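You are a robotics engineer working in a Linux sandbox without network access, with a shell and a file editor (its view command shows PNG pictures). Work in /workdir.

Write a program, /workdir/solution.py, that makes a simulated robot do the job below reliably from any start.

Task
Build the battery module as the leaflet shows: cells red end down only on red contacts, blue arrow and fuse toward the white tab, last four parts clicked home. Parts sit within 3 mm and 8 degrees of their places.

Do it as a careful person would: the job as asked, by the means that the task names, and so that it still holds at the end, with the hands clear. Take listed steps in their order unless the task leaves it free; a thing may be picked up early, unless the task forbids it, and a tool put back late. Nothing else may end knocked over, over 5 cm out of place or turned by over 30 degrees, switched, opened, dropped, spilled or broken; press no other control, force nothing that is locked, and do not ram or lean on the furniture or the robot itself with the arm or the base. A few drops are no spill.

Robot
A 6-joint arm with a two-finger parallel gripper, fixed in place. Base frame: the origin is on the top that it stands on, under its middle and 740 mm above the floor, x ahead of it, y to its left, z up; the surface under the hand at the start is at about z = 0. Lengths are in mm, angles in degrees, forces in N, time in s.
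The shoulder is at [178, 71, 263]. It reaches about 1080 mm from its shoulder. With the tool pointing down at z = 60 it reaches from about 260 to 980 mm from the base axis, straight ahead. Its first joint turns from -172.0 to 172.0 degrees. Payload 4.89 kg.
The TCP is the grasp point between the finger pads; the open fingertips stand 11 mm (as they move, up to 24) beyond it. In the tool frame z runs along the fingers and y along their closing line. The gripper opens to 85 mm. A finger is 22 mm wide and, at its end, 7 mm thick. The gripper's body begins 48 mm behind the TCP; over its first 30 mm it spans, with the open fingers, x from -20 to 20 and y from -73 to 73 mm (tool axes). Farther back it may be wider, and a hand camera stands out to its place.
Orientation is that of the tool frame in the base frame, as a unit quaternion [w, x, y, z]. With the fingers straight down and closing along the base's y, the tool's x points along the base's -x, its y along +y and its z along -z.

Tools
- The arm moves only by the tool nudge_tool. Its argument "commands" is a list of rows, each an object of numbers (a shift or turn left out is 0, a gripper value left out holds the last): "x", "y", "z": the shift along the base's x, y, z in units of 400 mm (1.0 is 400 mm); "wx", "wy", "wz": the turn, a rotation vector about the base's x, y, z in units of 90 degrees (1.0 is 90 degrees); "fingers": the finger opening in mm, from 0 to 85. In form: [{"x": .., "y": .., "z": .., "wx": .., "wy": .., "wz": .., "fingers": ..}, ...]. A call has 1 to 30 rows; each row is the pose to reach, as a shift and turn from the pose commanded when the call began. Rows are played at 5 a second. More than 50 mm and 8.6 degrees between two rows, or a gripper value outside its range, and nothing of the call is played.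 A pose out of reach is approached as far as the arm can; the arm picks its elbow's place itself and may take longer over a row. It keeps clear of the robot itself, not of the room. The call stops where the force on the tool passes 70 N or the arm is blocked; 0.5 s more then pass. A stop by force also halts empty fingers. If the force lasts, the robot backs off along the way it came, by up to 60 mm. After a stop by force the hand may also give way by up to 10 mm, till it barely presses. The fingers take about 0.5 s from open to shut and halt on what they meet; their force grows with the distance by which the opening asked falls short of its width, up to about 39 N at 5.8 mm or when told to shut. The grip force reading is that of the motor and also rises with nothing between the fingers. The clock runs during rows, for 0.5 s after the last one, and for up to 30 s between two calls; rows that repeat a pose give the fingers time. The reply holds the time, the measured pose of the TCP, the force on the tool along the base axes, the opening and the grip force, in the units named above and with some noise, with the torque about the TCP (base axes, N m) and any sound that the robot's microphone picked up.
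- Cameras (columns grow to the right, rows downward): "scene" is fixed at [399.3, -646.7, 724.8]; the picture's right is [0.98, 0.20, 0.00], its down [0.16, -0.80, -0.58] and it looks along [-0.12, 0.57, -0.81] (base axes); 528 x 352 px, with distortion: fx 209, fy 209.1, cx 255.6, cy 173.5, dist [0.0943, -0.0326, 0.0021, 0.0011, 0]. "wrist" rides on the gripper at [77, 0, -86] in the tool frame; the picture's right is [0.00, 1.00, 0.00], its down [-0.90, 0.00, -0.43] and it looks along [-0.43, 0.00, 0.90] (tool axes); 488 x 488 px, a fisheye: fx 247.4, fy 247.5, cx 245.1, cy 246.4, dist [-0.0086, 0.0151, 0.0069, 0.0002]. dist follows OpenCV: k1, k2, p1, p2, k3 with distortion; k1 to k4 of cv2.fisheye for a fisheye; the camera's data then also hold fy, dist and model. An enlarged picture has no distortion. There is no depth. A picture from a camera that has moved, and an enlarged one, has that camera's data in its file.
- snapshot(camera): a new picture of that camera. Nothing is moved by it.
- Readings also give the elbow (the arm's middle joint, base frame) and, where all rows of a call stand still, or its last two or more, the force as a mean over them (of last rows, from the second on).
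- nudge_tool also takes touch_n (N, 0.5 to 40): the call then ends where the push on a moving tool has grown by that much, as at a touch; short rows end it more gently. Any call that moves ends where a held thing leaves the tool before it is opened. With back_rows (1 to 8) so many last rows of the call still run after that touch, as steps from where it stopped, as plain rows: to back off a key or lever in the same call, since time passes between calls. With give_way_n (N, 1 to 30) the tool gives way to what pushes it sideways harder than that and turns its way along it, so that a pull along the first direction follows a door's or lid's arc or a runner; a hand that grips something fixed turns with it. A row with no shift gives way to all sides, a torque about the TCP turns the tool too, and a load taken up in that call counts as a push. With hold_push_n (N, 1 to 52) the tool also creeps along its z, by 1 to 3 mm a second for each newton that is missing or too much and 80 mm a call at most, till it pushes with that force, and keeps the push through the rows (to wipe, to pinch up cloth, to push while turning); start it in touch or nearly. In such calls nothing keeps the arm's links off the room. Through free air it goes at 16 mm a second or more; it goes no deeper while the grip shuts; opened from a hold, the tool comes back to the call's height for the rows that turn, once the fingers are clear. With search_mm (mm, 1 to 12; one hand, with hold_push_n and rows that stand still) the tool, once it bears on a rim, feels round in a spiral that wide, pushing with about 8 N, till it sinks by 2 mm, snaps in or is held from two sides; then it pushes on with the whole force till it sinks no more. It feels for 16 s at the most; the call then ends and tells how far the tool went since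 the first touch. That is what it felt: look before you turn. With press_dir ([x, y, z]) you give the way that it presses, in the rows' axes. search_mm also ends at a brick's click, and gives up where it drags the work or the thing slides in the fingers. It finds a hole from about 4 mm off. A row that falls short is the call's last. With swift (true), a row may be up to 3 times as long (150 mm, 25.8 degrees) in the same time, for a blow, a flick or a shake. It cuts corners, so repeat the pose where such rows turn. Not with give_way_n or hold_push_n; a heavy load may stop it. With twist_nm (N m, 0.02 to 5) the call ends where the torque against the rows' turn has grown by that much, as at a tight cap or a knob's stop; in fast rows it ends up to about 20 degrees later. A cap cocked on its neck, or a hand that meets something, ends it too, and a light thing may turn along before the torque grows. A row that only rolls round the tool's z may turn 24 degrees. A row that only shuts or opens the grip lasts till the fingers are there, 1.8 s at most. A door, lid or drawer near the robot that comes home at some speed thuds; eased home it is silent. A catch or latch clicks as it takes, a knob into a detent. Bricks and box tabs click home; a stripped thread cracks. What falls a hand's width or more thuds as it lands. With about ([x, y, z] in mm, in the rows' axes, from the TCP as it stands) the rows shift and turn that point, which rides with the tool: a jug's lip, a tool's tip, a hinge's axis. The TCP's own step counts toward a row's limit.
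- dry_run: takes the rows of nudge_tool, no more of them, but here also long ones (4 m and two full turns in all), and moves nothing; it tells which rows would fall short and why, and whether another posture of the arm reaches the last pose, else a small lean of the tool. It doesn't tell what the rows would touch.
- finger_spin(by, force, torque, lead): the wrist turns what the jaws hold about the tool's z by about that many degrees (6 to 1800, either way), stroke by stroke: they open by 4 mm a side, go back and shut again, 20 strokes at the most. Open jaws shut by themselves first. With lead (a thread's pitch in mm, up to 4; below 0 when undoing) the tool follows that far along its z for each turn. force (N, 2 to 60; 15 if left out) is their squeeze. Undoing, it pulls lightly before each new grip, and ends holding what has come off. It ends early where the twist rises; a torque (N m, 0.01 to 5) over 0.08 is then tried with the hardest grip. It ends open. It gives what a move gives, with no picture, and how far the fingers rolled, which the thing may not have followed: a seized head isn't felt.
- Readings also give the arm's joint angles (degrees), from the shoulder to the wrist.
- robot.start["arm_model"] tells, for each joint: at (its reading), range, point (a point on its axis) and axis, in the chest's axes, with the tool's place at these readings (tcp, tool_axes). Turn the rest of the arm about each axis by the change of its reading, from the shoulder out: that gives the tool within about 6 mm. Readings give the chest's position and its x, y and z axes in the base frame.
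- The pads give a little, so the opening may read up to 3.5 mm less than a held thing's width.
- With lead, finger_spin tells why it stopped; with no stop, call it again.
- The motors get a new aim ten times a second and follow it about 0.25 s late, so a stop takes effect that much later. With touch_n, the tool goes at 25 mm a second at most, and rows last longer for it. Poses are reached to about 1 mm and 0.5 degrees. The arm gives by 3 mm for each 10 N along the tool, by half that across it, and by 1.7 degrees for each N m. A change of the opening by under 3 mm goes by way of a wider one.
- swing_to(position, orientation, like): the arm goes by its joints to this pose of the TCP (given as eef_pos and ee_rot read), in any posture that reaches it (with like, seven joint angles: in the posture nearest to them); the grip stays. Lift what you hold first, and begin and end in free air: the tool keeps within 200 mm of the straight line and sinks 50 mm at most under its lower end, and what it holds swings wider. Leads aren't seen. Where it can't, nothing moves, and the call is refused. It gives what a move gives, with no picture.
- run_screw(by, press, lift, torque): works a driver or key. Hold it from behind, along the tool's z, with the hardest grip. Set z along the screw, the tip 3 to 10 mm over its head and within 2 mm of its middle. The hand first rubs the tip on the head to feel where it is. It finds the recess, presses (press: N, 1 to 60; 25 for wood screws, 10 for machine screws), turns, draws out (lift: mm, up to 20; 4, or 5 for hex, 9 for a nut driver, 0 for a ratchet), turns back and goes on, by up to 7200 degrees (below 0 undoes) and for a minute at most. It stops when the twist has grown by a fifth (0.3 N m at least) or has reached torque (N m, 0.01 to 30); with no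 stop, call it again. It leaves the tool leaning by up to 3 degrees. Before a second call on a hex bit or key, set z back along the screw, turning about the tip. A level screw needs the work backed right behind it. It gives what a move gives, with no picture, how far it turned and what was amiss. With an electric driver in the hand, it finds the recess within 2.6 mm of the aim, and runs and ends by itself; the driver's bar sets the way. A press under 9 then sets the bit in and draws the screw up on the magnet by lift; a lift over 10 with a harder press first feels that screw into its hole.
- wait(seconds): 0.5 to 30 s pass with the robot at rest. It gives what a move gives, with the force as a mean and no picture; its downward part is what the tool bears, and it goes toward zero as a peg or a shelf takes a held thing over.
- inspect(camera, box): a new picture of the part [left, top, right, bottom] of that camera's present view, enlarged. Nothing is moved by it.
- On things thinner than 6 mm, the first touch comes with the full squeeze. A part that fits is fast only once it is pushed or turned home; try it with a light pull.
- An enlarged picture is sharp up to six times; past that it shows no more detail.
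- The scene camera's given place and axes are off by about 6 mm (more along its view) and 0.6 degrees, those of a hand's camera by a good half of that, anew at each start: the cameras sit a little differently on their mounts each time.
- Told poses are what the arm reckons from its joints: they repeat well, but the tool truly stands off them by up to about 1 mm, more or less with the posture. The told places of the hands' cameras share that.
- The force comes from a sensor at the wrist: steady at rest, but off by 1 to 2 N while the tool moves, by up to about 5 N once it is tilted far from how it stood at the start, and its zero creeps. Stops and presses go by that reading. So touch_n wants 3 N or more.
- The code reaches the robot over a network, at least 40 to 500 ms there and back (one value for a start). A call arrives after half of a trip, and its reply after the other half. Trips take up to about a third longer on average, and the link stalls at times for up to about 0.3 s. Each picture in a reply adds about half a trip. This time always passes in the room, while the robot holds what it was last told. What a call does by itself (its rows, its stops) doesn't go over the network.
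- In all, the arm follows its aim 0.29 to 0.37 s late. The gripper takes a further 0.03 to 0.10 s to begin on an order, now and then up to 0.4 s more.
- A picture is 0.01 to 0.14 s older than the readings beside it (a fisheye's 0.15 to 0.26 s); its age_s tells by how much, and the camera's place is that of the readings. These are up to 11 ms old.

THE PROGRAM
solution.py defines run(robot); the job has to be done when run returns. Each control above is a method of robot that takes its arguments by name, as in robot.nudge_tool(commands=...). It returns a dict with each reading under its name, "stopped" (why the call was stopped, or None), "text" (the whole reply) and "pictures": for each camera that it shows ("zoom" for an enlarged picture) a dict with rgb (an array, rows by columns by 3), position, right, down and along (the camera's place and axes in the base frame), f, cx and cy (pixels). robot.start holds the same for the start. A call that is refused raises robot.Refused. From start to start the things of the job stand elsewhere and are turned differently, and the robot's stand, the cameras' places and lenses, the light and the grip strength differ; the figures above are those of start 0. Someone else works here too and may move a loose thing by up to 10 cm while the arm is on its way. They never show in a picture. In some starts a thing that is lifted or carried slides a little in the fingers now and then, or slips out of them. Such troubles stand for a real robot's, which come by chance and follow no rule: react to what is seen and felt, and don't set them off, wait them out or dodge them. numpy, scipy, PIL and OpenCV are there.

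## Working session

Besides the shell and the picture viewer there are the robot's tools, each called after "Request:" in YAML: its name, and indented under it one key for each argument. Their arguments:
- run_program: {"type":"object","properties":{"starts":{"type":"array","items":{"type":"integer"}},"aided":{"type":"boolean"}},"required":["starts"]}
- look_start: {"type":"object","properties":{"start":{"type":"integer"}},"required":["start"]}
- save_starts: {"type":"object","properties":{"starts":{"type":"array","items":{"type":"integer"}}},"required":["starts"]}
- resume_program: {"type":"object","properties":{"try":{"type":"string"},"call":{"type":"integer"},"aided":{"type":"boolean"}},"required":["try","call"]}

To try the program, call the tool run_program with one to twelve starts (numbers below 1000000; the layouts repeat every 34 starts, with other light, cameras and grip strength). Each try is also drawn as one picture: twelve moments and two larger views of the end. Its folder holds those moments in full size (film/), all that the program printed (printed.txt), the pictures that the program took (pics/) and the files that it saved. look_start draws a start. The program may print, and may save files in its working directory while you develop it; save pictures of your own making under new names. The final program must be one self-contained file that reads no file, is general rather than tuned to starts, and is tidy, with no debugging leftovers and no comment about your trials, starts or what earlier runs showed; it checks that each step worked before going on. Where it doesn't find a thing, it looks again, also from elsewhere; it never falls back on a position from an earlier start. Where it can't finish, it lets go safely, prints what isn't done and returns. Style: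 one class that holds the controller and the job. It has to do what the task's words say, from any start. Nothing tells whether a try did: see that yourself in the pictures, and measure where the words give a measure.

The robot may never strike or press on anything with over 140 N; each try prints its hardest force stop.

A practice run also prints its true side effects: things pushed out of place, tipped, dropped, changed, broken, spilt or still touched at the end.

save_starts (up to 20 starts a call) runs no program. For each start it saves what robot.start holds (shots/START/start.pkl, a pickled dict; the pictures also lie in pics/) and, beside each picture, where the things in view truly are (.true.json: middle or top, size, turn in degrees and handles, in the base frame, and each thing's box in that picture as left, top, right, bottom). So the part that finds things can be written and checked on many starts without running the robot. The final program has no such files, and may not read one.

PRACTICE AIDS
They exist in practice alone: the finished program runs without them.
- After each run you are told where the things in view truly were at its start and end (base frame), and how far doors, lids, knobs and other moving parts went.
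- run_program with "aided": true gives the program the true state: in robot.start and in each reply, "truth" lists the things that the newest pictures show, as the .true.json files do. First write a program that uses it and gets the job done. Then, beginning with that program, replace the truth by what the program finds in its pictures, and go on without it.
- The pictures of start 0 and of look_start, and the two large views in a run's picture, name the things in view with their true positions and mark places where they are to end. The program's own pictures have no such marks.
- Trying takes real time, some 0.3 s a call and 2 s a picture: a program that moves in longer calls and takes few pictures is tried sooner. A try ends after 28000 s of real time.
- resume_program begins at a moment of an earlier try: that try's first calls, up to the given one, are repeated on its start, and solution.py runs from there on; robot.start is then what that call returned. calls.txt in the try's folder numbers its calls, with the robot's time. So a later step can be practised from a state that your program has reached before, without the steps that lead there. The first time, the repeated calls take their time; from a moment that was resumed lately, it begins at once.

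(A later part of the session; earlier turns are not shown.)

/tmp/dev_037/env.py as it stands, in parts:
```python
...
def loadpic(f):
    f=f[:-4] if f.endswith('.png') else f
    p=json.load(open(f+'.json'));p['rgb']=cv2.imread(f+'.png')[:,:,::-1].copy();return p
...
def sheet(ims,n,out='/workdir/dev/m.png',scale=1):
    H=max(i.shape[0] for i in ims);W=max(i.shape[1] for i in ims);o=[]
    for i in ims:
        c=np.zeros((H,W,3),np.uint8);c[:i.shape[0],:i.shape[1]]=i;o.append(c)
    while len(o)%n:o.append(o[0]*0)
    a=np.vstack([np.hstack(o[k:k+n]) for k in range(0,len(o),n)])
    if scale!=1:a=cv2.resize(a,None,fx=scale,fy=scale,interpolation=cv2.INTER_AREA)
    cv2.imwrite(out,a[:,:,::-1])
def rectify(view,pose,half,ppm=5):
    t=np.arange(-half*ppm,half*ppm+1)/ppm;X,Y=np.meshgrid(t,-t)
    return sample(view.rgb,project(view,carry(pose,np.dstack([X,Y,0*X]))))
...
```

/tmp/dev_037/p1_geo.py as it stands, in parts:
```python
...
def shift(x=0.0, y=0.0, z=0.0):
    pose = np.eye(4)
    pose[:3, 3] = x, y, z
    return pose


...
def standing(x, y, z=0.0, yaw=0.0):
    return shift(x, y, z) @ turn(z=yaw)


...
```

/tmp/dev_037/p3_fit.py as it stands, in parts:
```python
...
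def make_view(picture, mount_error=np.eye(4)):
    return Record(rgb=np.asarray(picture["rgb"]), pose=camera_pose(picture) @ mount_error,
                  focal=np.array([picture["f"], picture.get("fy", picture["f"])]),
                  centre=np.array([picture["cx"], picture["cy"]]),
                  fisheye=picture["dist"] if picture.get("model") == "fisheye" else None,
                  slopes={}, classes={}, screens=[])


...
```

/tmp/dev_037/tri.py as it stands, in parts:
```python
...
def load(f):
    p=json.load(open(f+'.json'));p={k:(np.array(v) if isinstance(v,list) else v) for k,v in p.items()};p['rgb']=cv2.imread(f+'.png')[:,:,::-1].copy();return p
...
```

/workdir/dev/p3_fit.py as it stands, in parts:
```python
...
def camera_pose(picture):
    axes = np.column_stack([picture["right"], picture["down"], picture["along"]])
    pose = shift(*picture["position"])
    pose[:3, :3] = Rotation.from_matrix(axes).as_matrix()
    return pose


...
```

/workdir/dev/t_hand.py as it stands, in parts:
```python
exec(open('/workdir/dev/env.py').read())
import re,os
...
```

Request:
run_program:
  starts: [400,401,402,403,404,405,406,407,408,409,410,411]

```text
start 400: the program ran to its end; ended at 797 s after 523 calls; force stops 0; side effects: none; picture: runs/038_start400/film.png
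truly, at the start (base frame, mm): green battery cell middle [914.0, -271.0, 33.0], turned -115.0 degrees; green battery cell middle [786.0, -326.0, 39.0], turned 138.0 degrees; green battery cell middle [734.0, -322.0, 39.0], turned 161.0 degrees; green battery cell middle [612.0, -332.0, 33.0], turned -135.0 degrees; green battery cell middle [817.0, -273.0, 39.0], turned -153.0 degrees; green battery cell middle [645.0, -146.0, 33.0], turned -23.0 degrees; green battery cell middle [713.0, -264.0, 39.0], turned -107.0 degrees; bus plate middle [394.0, -176.0, 27.0], turned -31.0 degrees; spacer sleeve middle [166.0, -378.0, 13.0], turned 172.0 degrees; guard board middle [518.0, -449.0, 10.0], turned 120.0 degrees; retainer cap middle [229.0, -158.0, 9.0], turned 32.0 degrees; orange fuse middle [242.0, -220.0, 5.0], turned 143.0 degrees; module case middle [812.0, -439.0, 68.0], turned -159.0 degrees; module lid middle [271.0, -463.0, 7.0], turned 158.0 degrees; board rest middle [350.0, -360.0, 5.0], turned 180.0 degrees; contact base middle [500.0, -306.0, 22.0], turned 180.0 degrees
truly, at the end (base frame, mm): module case middle [500.0, -309.0, 92.0], turned -173.0 degrees; module lid middle [500.0, -309.0, 161.0], turned -180.0 degrees; contact base middle [500.0, -306.0, 22.0], turned 180.0 degrees; board rest middle [350.0, -360.0, 5.0], turned 180.0 degrees; fuse block middle [245.0, -295.0, 9.0], turned 180.0 degrees; module leaflet middle [567.0, -628.0, 133.0], turned 180.0 degrees; cell rack middle [763.0, -296.0, 9.0], turned 175.0 degrees
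The module is built.

start 401: the program ran to its end; ended at 966 s after 638 calls; force stops 0; side effects: none; picture: runs/038_start401/film.png
truly, at the start (base frame, mm): green battery cell middle [763.0, -390.0, 33.0], turned 7.0 degrees; green battery cell middle [702.0, -401.0, 33.0], turned 108.0 degrees; green battery cell middle [557.0, -447.0, 33.0], turned 164.0 degrees; green battery cell middle [454.0, -448.0, 33.0], turned 94.0 degrees; green battery cell middle [682.0, -59.0, 33.0], turned 55.0 degrees; green battery cell middle [512.0, -268.0, 13.0], turned 90.0 degrees; bus plate middle [258.0, -217.0, 27.0], turned -177.0 degrees; spacer sleeve middle [288.0, -77.0, 13.0], turned 161.0 degrees; guard board middle [385.0, -140.0, 10.0], turned -30.0 degrees; retainer cap middle [157.0, -161.0, 9.0], turned 163.0 degrees; orange fuse middle [171.0, -219.0, 5.0], turned -106.0 degrees; module case middle [537.0, -155.0, 68.0], turned 86.0 degrees; module lid middle [113.0, -460.0, 7.0], turned -59.0 degrees; module leaflet middle [320.0, -665.0, 133.0], turned -180.0 degrees; contact base middle [400.0, -306.0, 22.0], turned 180.0 degrees; board rest middle [250.0, -360.0, 5.0], turned 180.0 degrees
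truly, at the end (base frame, mm): module case middle [400.0, -310.0, 92.0], turned 68.0 degrees; module lid middle [400.0, -310.0, 161.0], turned 0.0 degrees; contact base middle [400.0, -307.0, 22.0], turned -180.0 degrees; board rest middle [250.0, -360.0, 5.0], turned 180.0 degrees; fuse block middle [145.0, -295.0, 9.0], turned 180.0 degrees; cell rack middle [650.0, -275.0, 9.0], turned -180.0 degrees; module leaflet middle [320.0, -665.0, 133.0], turned -180.0 degrees
Trouble: the cell has left the fingers.
Trouble: the cell does not sit in its place.
Trouble: the fingers missed the sleeve.
The module is built.

start 402: the program ran to its end; ended at 1077 s after 605 calls; force stops 0; side effects: none; picture: runs/038_start402/film.png
truly, at the start (base frame, mm): green battery cell middle [539.0, -20.0, 33.0], turned -35.0 degrees; green battery cell middle [401.0, -26.0, 39.0], turned -101.0 degrees; green battery cell middle [424.0, -72.0, 39.0], turned -78.0 degrees; green battery cell middle [752.0, -143.0, 33.0], turned -143.0 degrees; green battery cell middle [339.0, -27.0, 39.0], turned -32.0 degrees; green battery cell middle [362.0, -74.0, 39.0], turned -9.0 degrees; green battery cell middle [597.0, -87.0, 33.0], turned 48.0 degrees; bus plate middle [465.0, -261.0, 27.0], turned 96.0 degrees; spacer sleeve middle [644.0, -387.0, 13.0], turned -176.0 degrees; guard board middle [877.0, -282.0, 10.0], turned 53.0 degrees; retainer cap middle [537.0, -314.0, 9.0], turned 123.0 degrees; orange fuse middle [633.0, -490.0, 5.0], turned -131.0 degrees; module case middle [503.0, 134.0, 68.0], turned 26.0 degrees; module lid middle [1026.0, -274.0, 7.0], turned -33.0 degrees
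truly, at the end (base frame, mm): module case middle [643.0, -205.0, 92.0], turned -1.0 degrees; module lid middle [643.0, -206.0, 162.0], turned -44.0 degrees; contact base middle [641.0, -208.0, 22.0], turned -45.0 degrees; board rest middle [785.0, -275.0, 5.0], turned -45.0 degrees; fuse block middle [813.0, -396.0, 9.0], turned -45.0 degrees; module leaflet middle [877.0, 41.0, 133.0], turned -38.0 degrees; cell rack middle [386.0, -62.0, 9.0], turned -63.0 degrees
Trouble: the cell has left the fingers.
Trouble: the cell does not sit in its place.
Trouble: the fuse has left the fingers.
Trouble: the fuse does not sit in its place.
The module is built.

start 403: the program ran to its end; ended at 920 s after 560 calls; force stops 0; side effects: none; picture: runs/038_start403/film.png
truly, at the start (base frame, mm): green battery cell middle [916.0, -403.0, 33.0], turned -107.0 degrees; green battery cell middle [799.0, -255.0, 39.0], turned 160.0 degrees; green battery cell middle [652.0, -460.0, 33.0], turned -135.0 degrees; green battery cell middle [479.0, -468.0, 33.0], turned -64.0 degrees; green battery cell middle [807.0, -194.0, 39.0], turned -131.0 degrees; green battery cell middle [757.0, -209.0, 39.0], turned -108.0 degrees; green battery cell middle [544.0, -177.0, 33.0], turned -135.0 degrees; bus plate middle [301.0, -217.0, 27.0], turned -5.0 degrees; spacer sleeve middle [493.0, -109.0, 13.0], turned 33.0 degrees; guard board middle [392.0, -383.0, 19.0], turned 116.0 degrees; retainer cap middle [142.0, -462.0, 9.0], turned 15.0 degrees; orange fuse middle [75.0, -290.0, 5.0], turned -65.0 degrees; module case middle [765.0, -401.0, 68.0], turned -54.0 degrees; module lid middle [221.0, -391.0, 7.0], turned 178.0 degrees
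truly, at the end (base frame, mm): module case middle [500.0, -310.0, 92.0], turned -68.0 degrees; module lid middle [500.0, -310.0, 161.0], turned -180.0 degrees; contact base middle [499.0, -306.0, 22.0], turned -180.0 degrees; board rest middle [350.0, -360.0, 5.0], turned 180.0 degrees; module leaflet middle [463.0, -628.0, 133.0], turned -173.0 degrees; fuse block middle [245.0, -295.0, 9.0], turned 180.0 degrees; cell rack middle [766.0, -235.0, 9.0], turned -163.0 degrees
Trouble: the board is not where it was seen.
The module is built.

start 404: the program ran to its end; ended at 753 s after 564 calls; force stops 0; side effects: none; picture: runs/038_start404/film.png
truly, at the start (base frame, mm): green battery cell middle [994.0, -278.0, 33.0], turned 10.0 degrees; green battery cell middle [876.0, -303.0, 39.0], turned 143.0 degrees; green battery cell middle [763.0, -454.0, 33.0], turned -178.0 degrees; green battery cell middle [702.0, -202.0, 33.0], turned -44.0 degrees; green battery cell middle [902.0, -247.0, 39.0], turned -148.0 degrees; green battery cell middle [850.0, -247.0, 39.0], turned -125.0 degrees; green battery cell middle [789.0, -185.0, 13.0], turned 2.0 degrees; bus plate middle [564.0, -166.0, 27.0], turned 25.0 degrees; spacer sleeve middle [443.0, -485.0, 13.0], turned -176.0 degrees; guard board middle [621.0, -449.0, 10.0], turned -120.0 degrees; retainer cap middle [303.0, -167.0, 9.0], turned 17.0 degrees; orange fuse middle [262.0, -402.0, 5.0], turned -31.0 degrees; module case middle [961.0, -404.0, 68.0], turned -60.0 degrees; module lid middle [320.0, -607.0, 7.0], turned 128.0 degrees; board rest middle [450.0, -360.0, 5.0], turned 180.0 degrees; fuse block middle [345.0, -295.0, 9.0], turned 180.0 degrees
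truly, at the end (base frame, mm): module case middle [600.0, -310.0, 92.0], turned -67.0 degrees; module lid middle [600.0, -310.0, 161.0], turned -180.0 degrees; contact base middle [600.0, -306.0, 22.0], turned 180.0 degrees; board rest middle [450.0, -360.0, 5.0], turned 180.0 degrees; cell rack middle [850.0, -275.0, 9.0], turned -180.0 degrees; fuse block middle [345.0, -295.0, 9.0], turned 180.0 degrees; module leaflet middle [670.0, -634.0, 133.0], turned -179.0 degrees
The module is built.

start 405: the program ran to its end; ended at 737 s after 529 calls; force stops 0; side effects: none; picture: runs/038_start405/film.png
truly, at the start (base frame, mm): green battery cell middle [793.0, -519.0, 33.0], turned 172.0 degrees; green battery cell middle [695.0, -358.0, 33.0], turned -114.0 degrees; green battery cell middle [732.0, -243.0, 39.0], turned -176.0 degrees; green battery cell middle [573.0, -450.0, 33.0], turned -165.0 degrees; green battery cell middle [789.0, -166.0, 39.0], turned -130.0 degrees; green battery cell middle [740.0, -182.0, 39.0], turned -107.0 degrees; green battery cell middle [690.0, -198.0, 39.0], turned -84.0 degrees; bus plate middle [407.0, -164.0, 27.0], turned 176.0 degrees; spacer sleeve middle [339.0, -291.0, 13.0], turned -97.0 degrees; guard board middle [381.0, -471.0, 10.0], turned 137.0 degrees; retainer cap middle [307.0, -73.0, 9.0], turned -70.0 degrees; orange fuse middle [305.0, -161.0, 5.0], turned 57.0 degrees; module case middle [716.0, -442.0, 68.0], turned 5.0 degrees; module lid middle [59.0, -388.0, 7.0], turned 118.0 degrees; contact base middle [500.0, -307.0, 22.0], turned 180.0 degrees; cell rack middle [748.0, -208.0, 9.0], turned -162.0 degrees
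truly, at the end (base frame, mm): module case middle [500.0, -310.0, 92.0], turned 6.0 degrees; module lid middle [500.0, -310.0, 162.0], turned -180.0 degrees; contact base middle [500.0, -307.0, 22.0], turned -180.0 degrees; board rest middle [350.0, -360.0, 5.0], turned 180.0 degrees; fuse block middle [245.0, -295.0, 9.0], turned 180.0 degrees; cell rack middle [749.0, -208.0, 9.0], turned -162.0 degrees; module leaflet middle [474.0, -658.0, 133.0], turned -175.0 degrees
The module is built.

start 406: the program ran to its end; ended at 844 s after 535 calls; force stops 0; side effects: none; picture: runs/038_start406/film.png
truly, at the start (base frame, mm): green battery cell middle [1006.0, -257.0, 33.0], turned -38.0 degrees; green battery cell middle [860.0, -260.0, 39.0], turned 140.0 degrees; green battery cell middle [808.0, -257.0, 39.0], turned 163.0 degrees; green battery cell middle [503.0, -359.0, 33.0], turned 5.0 degrees; green battery cell middle [900.0, -82.0, 33.0], turned 4.0 degrees; green battery cell middle [836.0, -203.0, 39.0], turned -128.0 degrees; green battery cell middle [785.0, -200.0, 39.0], turned -105.0 degrees; bus plate middle [641.0, -95.0, 27.0], turned -42.0 degrees; spacer sleeve middle [333.0, -477.0, 13.0], turned -59.0 degrees; guard board middle [550.0, -457.0, 10.0], turned -140.0 degrees; retainer cap middle [450.0, -133.0, 9.0], turned -171.0 degrees; orange fuse middle [415.0, -206.0, 5.0], turned 24.0 degrees; module case middle [765.0, -422.0, 68.0], turned 173.0 degrees; module lid middle [224.0, -158.0, 7.0], turned -75.0 degrees; contact base middle [600.0, -256.0, 22.0], turned 180.0 degrees; cell rack middle [835.0, -231.0, 9.0], turned 177.0 degrees
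truly, at the end (base frame, mm): module case middle [600.0, -260.0, 92.0], turned 177.0 degrees; module lid middle [600.0, -261.0, 162.0], turned 1.0 degrees; contact base middle [600.0, -257.0, 22.0], turned -180.0 degrees; board rest middle [450.0, -310.0, 5.0], turned 180.0 degrees; cell rack middle [835.0, -231.0, 9.0], turned 177.0 degrees; fuse block middle [345.0, -245.0, 9.0], turned 180.0 degrees; module leaflet middle [560.0, -627.0, 133.0], turned 179.0 degrees
The module is built.

start 407: the program ran to its end; ended at 820 s after 556 calls; force stops 0; side effects: none; picture: runs/038_start407/film.png
truly, at the start (base frame, mm): green battery cell middle [803.0, -271.0, 39.0], turned -129.0 degrees; green battery cell middle [727.0, -308.0, 39.0], turned 143.0 degrees; green battery cell middle [635.0, -430.0, 33.0], turned 21.0 degrees; green battery cell middle [608.0, -373.0, 13.0], turned -88.0 degrees; green battery cell middle [771.0, -176.0, 13.0], turned -178.0 degrees; green battery cell middle [705.0, -56.0, 33.0], turned 71.0 degrees; green battery cell middle [649.0, -252.0, 39.0], turned -102.0 degrees; bus plate middle [471.0, -116.0, 27.0], turned -50.0 degrees; spacer sleeve middle [361.0, -106.0, 13.0], turned -159.0 degrees; guard board middle [322.0, -353.0, 18.0], turned 88.0 degrees; retainer cap middle [272.0, -221.0, 9.0], turned -123.0 degrees; orange fuse middle [101.0, -264.0, 5.0], turned -67.0 degrees; module case middle [465.0, -453.0, 68.0], turned -147.0 degrees; module lid middle [192.0, -458.0, 7.0], turned 14.0 degrees; contact base middle [500.0, -306.0, 22.0], turned 180.0 degrees; board rest middle [346.0, -380.0, 5.0], turned 180.0 degrees
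truly, at the end (base frame, mm): module case middle [500.0, -310.0, 92.0], turned -133.0 degrees; module lid middle [500.0, -310.0, 162.0], turned 1.0 degrees; contact base middle [500.0, -307.0, 22.0], turned -180.0 degrees; board rest middle [345.0, -380.0, 5.0], turned -180.0 degrees; cell rack middle [701.0, -280.0, 9.0], turned -180.0 degrees; fuse block middle [245.0, -295.0, 9.0], turned 180.0 degrees; module leaflet middle [561.0, -649.0, 133.0], turned 179.0 degrees
Trouble: the cell has left the fingers.
Trouble: the cell has left the fingers.
Trouble: the fingers missed the lid.
The module is built.

start 408: the program ran to its end; ended at 909 s after 627 calls; force stops 0; side effects: none; picture: runs/038_start408/film.png
truly, at the start (base frame, mm): green battery cell middle [849.0, -414.0, 33.0], turned 20.0 degrees; green battery cell middle [705.0, -135.0, 39.0], turned 153.0 degrees; green battery cell middle [559.0, -341.0, 33.0], turned -110.0 degrees; green battery cell middle [426.0, -375.0, 33.0], turned -34.0 degrees; green battery cell middle [721.0, -75.0, 39.0], turned -138.0 degrees; green battery cell middle [669.0, -84.0, 39.0], turned -115.0 degrees; green battery cell middle [618.0, -93.0, 39.0], turned -92.0 degrees; bus plate middle [288.0, -94.0, 27.0], turned -65.0 degrees; spacer sleeve middle [379.0, -119.0, 13.0], turned 22.0 degrees; guard board middle [303.0, -393.0, 10.0], turned 107.0 degrees; retainer cap middle [120.0, -272.0, 9.0], turned 162.0 degrees; orange fuse middle [273.0, -219.0, 5.0], turned 128.0 degrees; module case middle [585.0, -448.0, 68.0], turned -93.0 degrees; module lid middle [168.0, -379.0, 7.0], turned -84.0 degrees; module leaflet middle [292.0, -576.0, 133.0], turned 179.0 degrees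; board rest middle [300.0, -310.0, 5.0], turned 180.0 degrees
truly, at the end (base frame, mm): module case middle [450.0, -260.0, 92.0], turned -93.0 degrees; module lid middle [450.0, -260.0, 161.0], turned 0.0 degrees; contact base middle [450.0, -257.0, 22.0], turned -180.0 degrees; board rest middle [301.0, -308.0, 5.0], turned -180.0 degrees; fuse block middle [195.0, -245.0, 9.0], turned 180.0 degrees; cell rack middle [674.0, -112.0, 9.0], turned -170.0 degrees; module leaflet middle [292.0, -576.0, 133.0], turned 179.0 degrees
Trouble: the cell did not come down on the table.
Trouble: the cell has left the fingers.
Trouble: the lid has left the fingers.
The module is built.

start 409: the program ran to its end; ended at 830 s after 543 calls; force stops 0; side effects: none; picture: runs/038_start409/film.png
truly, at the start (base frame, mm): green battery cell middle [389.0, -804.0, 33.0], turned -119.0 degrees; green battery cell middle [358.0, -662.0, 33.0], turned 171.0 degrees; green battery cell middle [282.0, -746.0, 33.0], turned 31.0 degrees; green battery cell middle [388.0, -585.0, 33.0], turned -27.0 degrees; green battery cell middle [573.0, -695.0, 39.0], turned 163.0 degrees; green battery cell middle [539.0, -656.0, 39.0], turned -174.0 degrees; green battery cell middle [543.0, -570.0, 13.0], turned 135.0 degrees; bus plate middle [337.0, -332.0, 27.0], turned -77.0 degrees; spacer sleeve middle [-12.0, -263.0, 13.0], turned 44.0 degrees; guard board middle [433.0, -444.0, 10.0], turned 57.0 degrees; retainer cap middle [159.0, -555.0, 9.0], turned -173.0 degrees; orange fuse middle [215.0, -289.0, 5.0], turned 10.0 degrees; module case middle [225.0, -688.0, 68.0], turned -56.0 degrees; module lid middle [18.0, -406.0, 7.0], turned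 -142.0 degrees; module leaflet middle [36.0, -750.0, 133.0], turned 134.0 degrees
truly, at the end (base frame, mm): module case middle [276.0, -502.0, 92.0], turned -7.0 degrees; module lid middle [276.0, -502.0, 161.0], turned 135.0 degrees; contact base middle [278.0, -500.0, 22.0], turned 136.0 degrees; board rest middle [134.0, -431.0, 5.0], turned 135.0 degrees; fuse block middle [106.0, -311.0, 9.0], turned 135.0 degrees; module leaflet middle [36.0, -750.0, 133.0], turned 134.0 degrees; cell rack middle [517.0, -674.0, 9.0], turned 131.0 degrees
The module is built.

start 410: the program ran to its end; ended at 953 s after 502 calls; force stops 0; side effects: none; picture: runs/038_start410/film.png
truly, at the start (base frame, mm): green battery cell middle [889.0, -211.0, 33.0], turned -117.0 degrees; green battery cell middle [780.0, -268.0, 13.0], turned 1.0 degrees; green battery cell middle [722.0, -203.0, 39.0], turned 168.0 degrees; green battery cell middle [494.0, -425.0, 33.0], turned 155.0 degrees; green battery cell middle [799.0, -145.0, 39.0], turned -146.0 degrees; green battery cell middle [747.0, -146.0, 39.0], turned -123.0 degrees; green battery cell middle [634.0, -270.0, 33.0], turned -20.0 degrees; bus plate middle [390.0, -75.0, 27.0], turned 9.0 degrees; spacer sleeve middle [106.0, -388.0, 13.0], turned 18.0 degrees; guard board middle [529.0, -150.0, 10.0], turned -49.0 degrees; retainer cap middle [423.0, -195.0, 9.0], turned 73.0 degrees; orange fuse middle [355.0, -183.0, 5.0], turned 171.0 degrees; module case middle [800.0, -404.0, 68.0], turned -125.0 degrees; module lid middle [207.0, -470.0, 7.0], turned -102.0 degrees; contact base middle [500.0, -306.0, 22.0], turned 180.0 degrees; board rest middle [350.0, -360.0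, 5.0], turned 180.0 degrees
truly, at the end (base frame, mm): module case middle [501.0, -310.0, 92.0], turned -142.0 degrees; module lid middle [501.0, -310.0, 161.0], turned 0.0 degrees; contact base middle [500.0, -307.0, 22.0], turned -180.0 degrees; board rest middle [350.0, -360.0, 5.0], turned 180.0 degrees; fuse block middle [245.0, -295.0, 9.0], turned 180.0 degrees; cell rack middle [748.0, -174.0, 9.0], turned -178.0 degrees; module leaflet middle [477.0, -668.0, 133.0], turned 178.0 degrees
The module is built.

start 411: the program ran to its end; ended at 837 s after 566 calls; force stops 0; side effects: none; picture: runs/038_start411/film.png
truly, at the start (base frame, mm): green battery cell middle [1012.0, -262.0, 33.0], turned 37.0 degrees; green battery cell middle [870.0, -256.0, 39.0], turned 146.0 degrees; green battery cell middle [818.0, -259.0, 39.0], turned 169.0 degrees; green battery cell middle [712.0, -360.0, 13.0], turned -100.0 degrees; green battery cell middle [893.0, -47.0, 33.0], turned 110.0 degrees; green battery cell middle [842.0, -202.0, 39.0], turned -122.0 degrees; green battery cell middle [790.0, -204.0, 39.0], turned -99.0 degrees; bus plate middle [504.0, -423.0, 27.0], turned 3.0 degrees; spacer sleeve middle [498.0, -156.0, 13.0], turned 166.0 degrees; guard board middle [584.0, -4.0, 10.0], turned 107.0 degrees; retainer cap middle [578.0, -131.0, 9.0], turned 29.0 degrees; orange fuse middle [385.0, -149.0, 5.0], turned -134.0 degrees; module case middle [807.0, -370.0, 68.0], turned -123.0 degrees; module lid middle [315.0, -401.0, 7.0], turned -80.0 degrees; fuse block middle [345.0, -245.0, 9.0], turned 180.0 degrees; board rest middle [450.0, -310.0, 5.0], turned 180.0 degrees
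truly, at the end (base frame, mm): module case middle [601.0, -260.0, 92.0], turned -120.0 degrees; module lid middle [601.0, -260.0, 161.0], turned 0.0 degrees; contact base middle [600.0, -256.0, 22.0], turned -179.0 degrees; board rest middle [450.0, -310.0, 5.0], turned 180.0 degrees; cell rack middle [843.0, -230.0, 9.0], turned -177.0 degrees; fuse block middle [345.0, -245.0, 9.0], turned 180.0 degrees; module leaflet middle [639.0, -597.0, 133.0], turned 179.0 degrees
Trouble: the cell has left the fingers.
The module is built.
```

```bash
cd /workdir && cat > dev/t_inside.py <<'EOF'
import sys,os
exec(open('/workdir/dev/env.py').read())
bases=eval(sys.argv[2]); ims=[]
for s,(x,y,yaw) in bases.items():
    d=f'/workdir/runs/{sys.argv[1]}_start{s}/pics'
    base=standing(x,y,0,yaw-90)
    got={}
    for f in sorted(glob.glob(d+'/*_zoom.json')):
        p=json.load(open(f)); c=np.array(p['position'])
        if abs(np.hypot(*(c[:2]-[x,y]))-77)<30 and p['along'][2]<-0.88:
            for name,z in (('cell',257),('plate',300),('fuse',323)):
                if abs(c[2]-z)<3.5: got[name]=f
    for name,z in (('cell',81),('plate',84.5),('fuse',125)):
        if name not in got: ims.append(np.zeros((211,211,3),np.uint8)); continue
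        v=make_view(loadpic(got[name][:-5]))
        a=np.ascontiguousarray(rectify(v,base@shift(z=z),52.5,2))
        cv2.putText(a,f'{s} {name}',(3,14),0,0.5,(255,255,0),1); cv2.arrowedLine(a,(180,200),(206,200),(255,255,0),1,tipLength=.3)
        ims.append(a)
sheet(ims,9)
EOF
python3 dev/t_inside.py 038 "{400:(500,-309.5,180),401:(400,-310,180),402:(643,-205.5,-45),403:(500,-310,180),404:(600,-310,180),405:(500,-310,180),406:(600,-260,180),407:(500,-310,180),408:(450,-260,180),409:(276,-502,135),410:(500.5,-310,180),411:(600.5,-260,180)}"
```

```text
(no output)
```

View /workdir/dev/m.png

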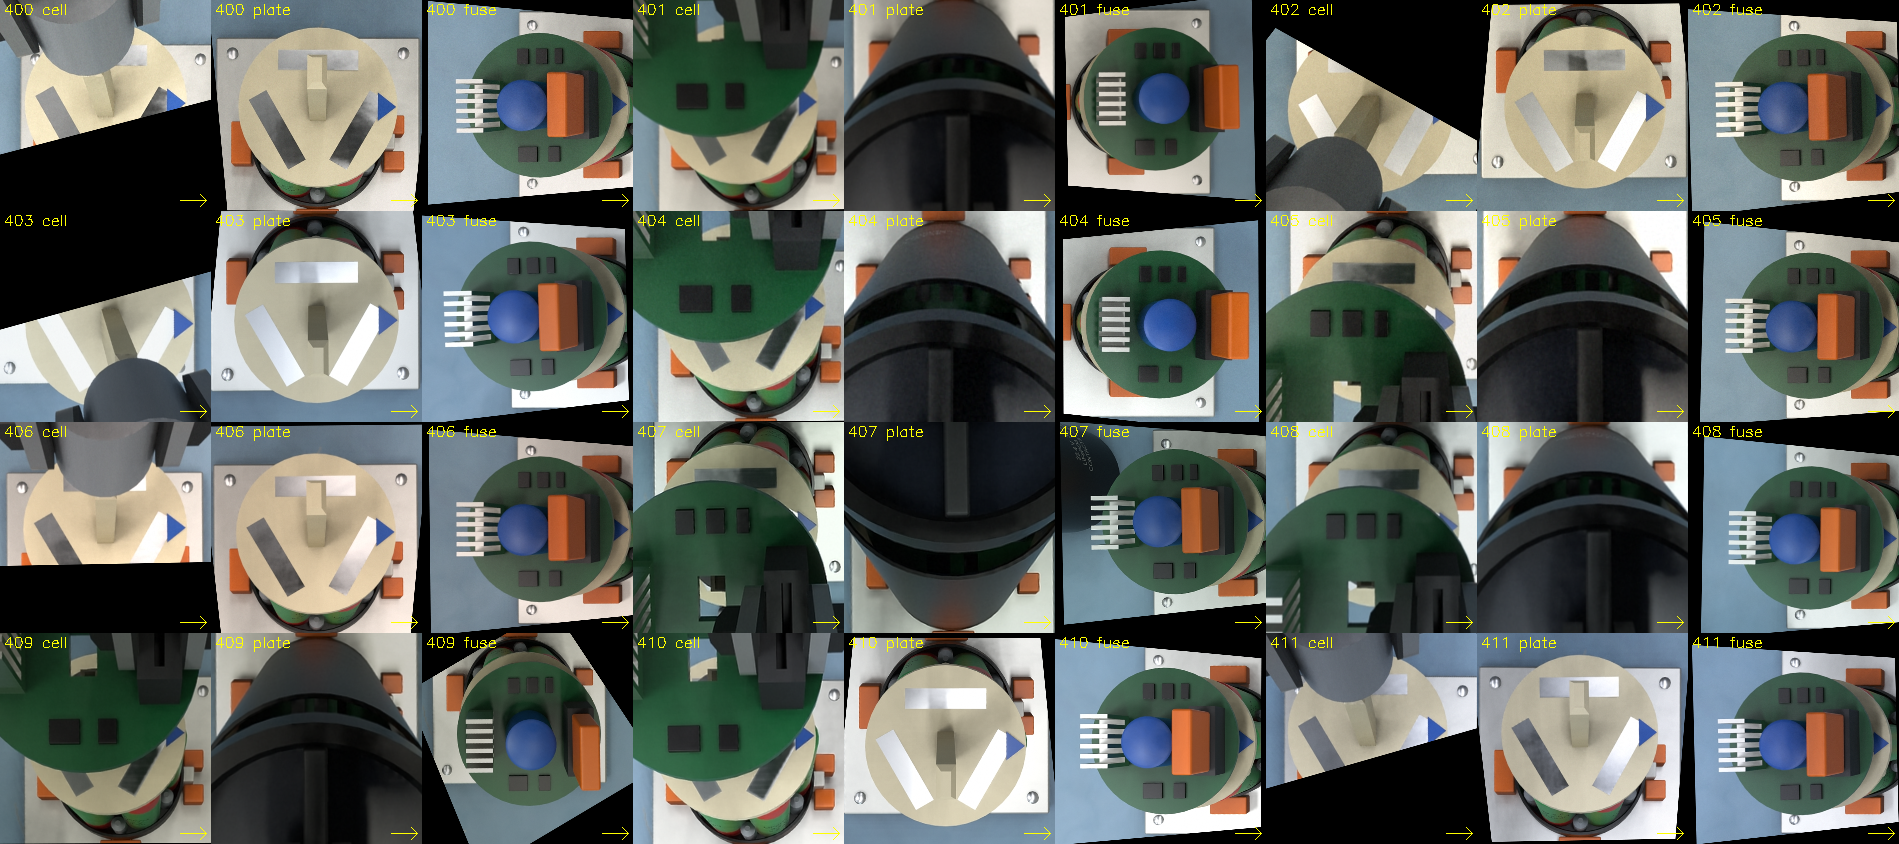

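```bash
cd /workdir && cat > dev/t_inside.py <<'EOF'
import sys,os
exec(open('/workdir/dev/env.py').read())
bases=eval(sys.argv[2]); ims=[]
for s,(x,y,yaw) in bases.items():
    d=f'/workdir/runs/{sys.argv[1]}_start{s}/pics'
    base=standing(x,y,0,yaw-90)
    got={}
    for f in sorted(glob.glob(d+'/*_zoom.json'),key=lambda f:int(os.path.basename(f).split('_')[0]))[4:]:
        p=json.load(open(f)); c=np.array(p['position'])
        if abs(np.hypot(*(c[:2]-[x,y]))-77)<8 and p['along'][2]<-0.88:
            if abs(c[2]-257)<3.5 and 'plate' not in got: got['cell']=f
            if abs(c[2]-300)<3.5 and 'cell' in got and 'plate' not in got: got['plate']=f
            if abs(c[2]-257)<3.5 and 'plate' not in got: got['cell']=f
        if abs(np.hypot(*(c[:2]-[x,y]))-77)<30 and p['along'][2]<-0.88 and abs(c[2]-323)<3.5: got['fuse']=f
    for name,z in (('cell',81),('plate',84.5),('fuse',125)):
        if name not in got: ims.append(np.zeros((211,211,3),np.uint8)); continue
        v=make_view(loadpic(got[name][:-5]))
        a=np.ascontiguousarray(rectify(v,base@shift(z=z),52.5,2))
        cv2.putText(a,f'{s} {name}',(3,14),0,0.5,(255,255,0),1); cv2.arrowedLine(a,(180,200),(206,200),(255,255,0),1,tipLength=.3)
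        ims.append(a)
sheet(ims,9)
EOF
python3 dev/t_inside.py 038 "{400:(500,-309.5,180),401:(400,-310,180),402:(643,-205.5,-45),403:(500,-310,180),404:(600,-310,180),405:(500,-310,180),406:(600,-260,180),407:(500,-310,180),408:(450,-260,180),409:(276,-502,135),410:(500.5,-310,180),411:(600.5,-260,180)}"
```

```text
(no output)
```

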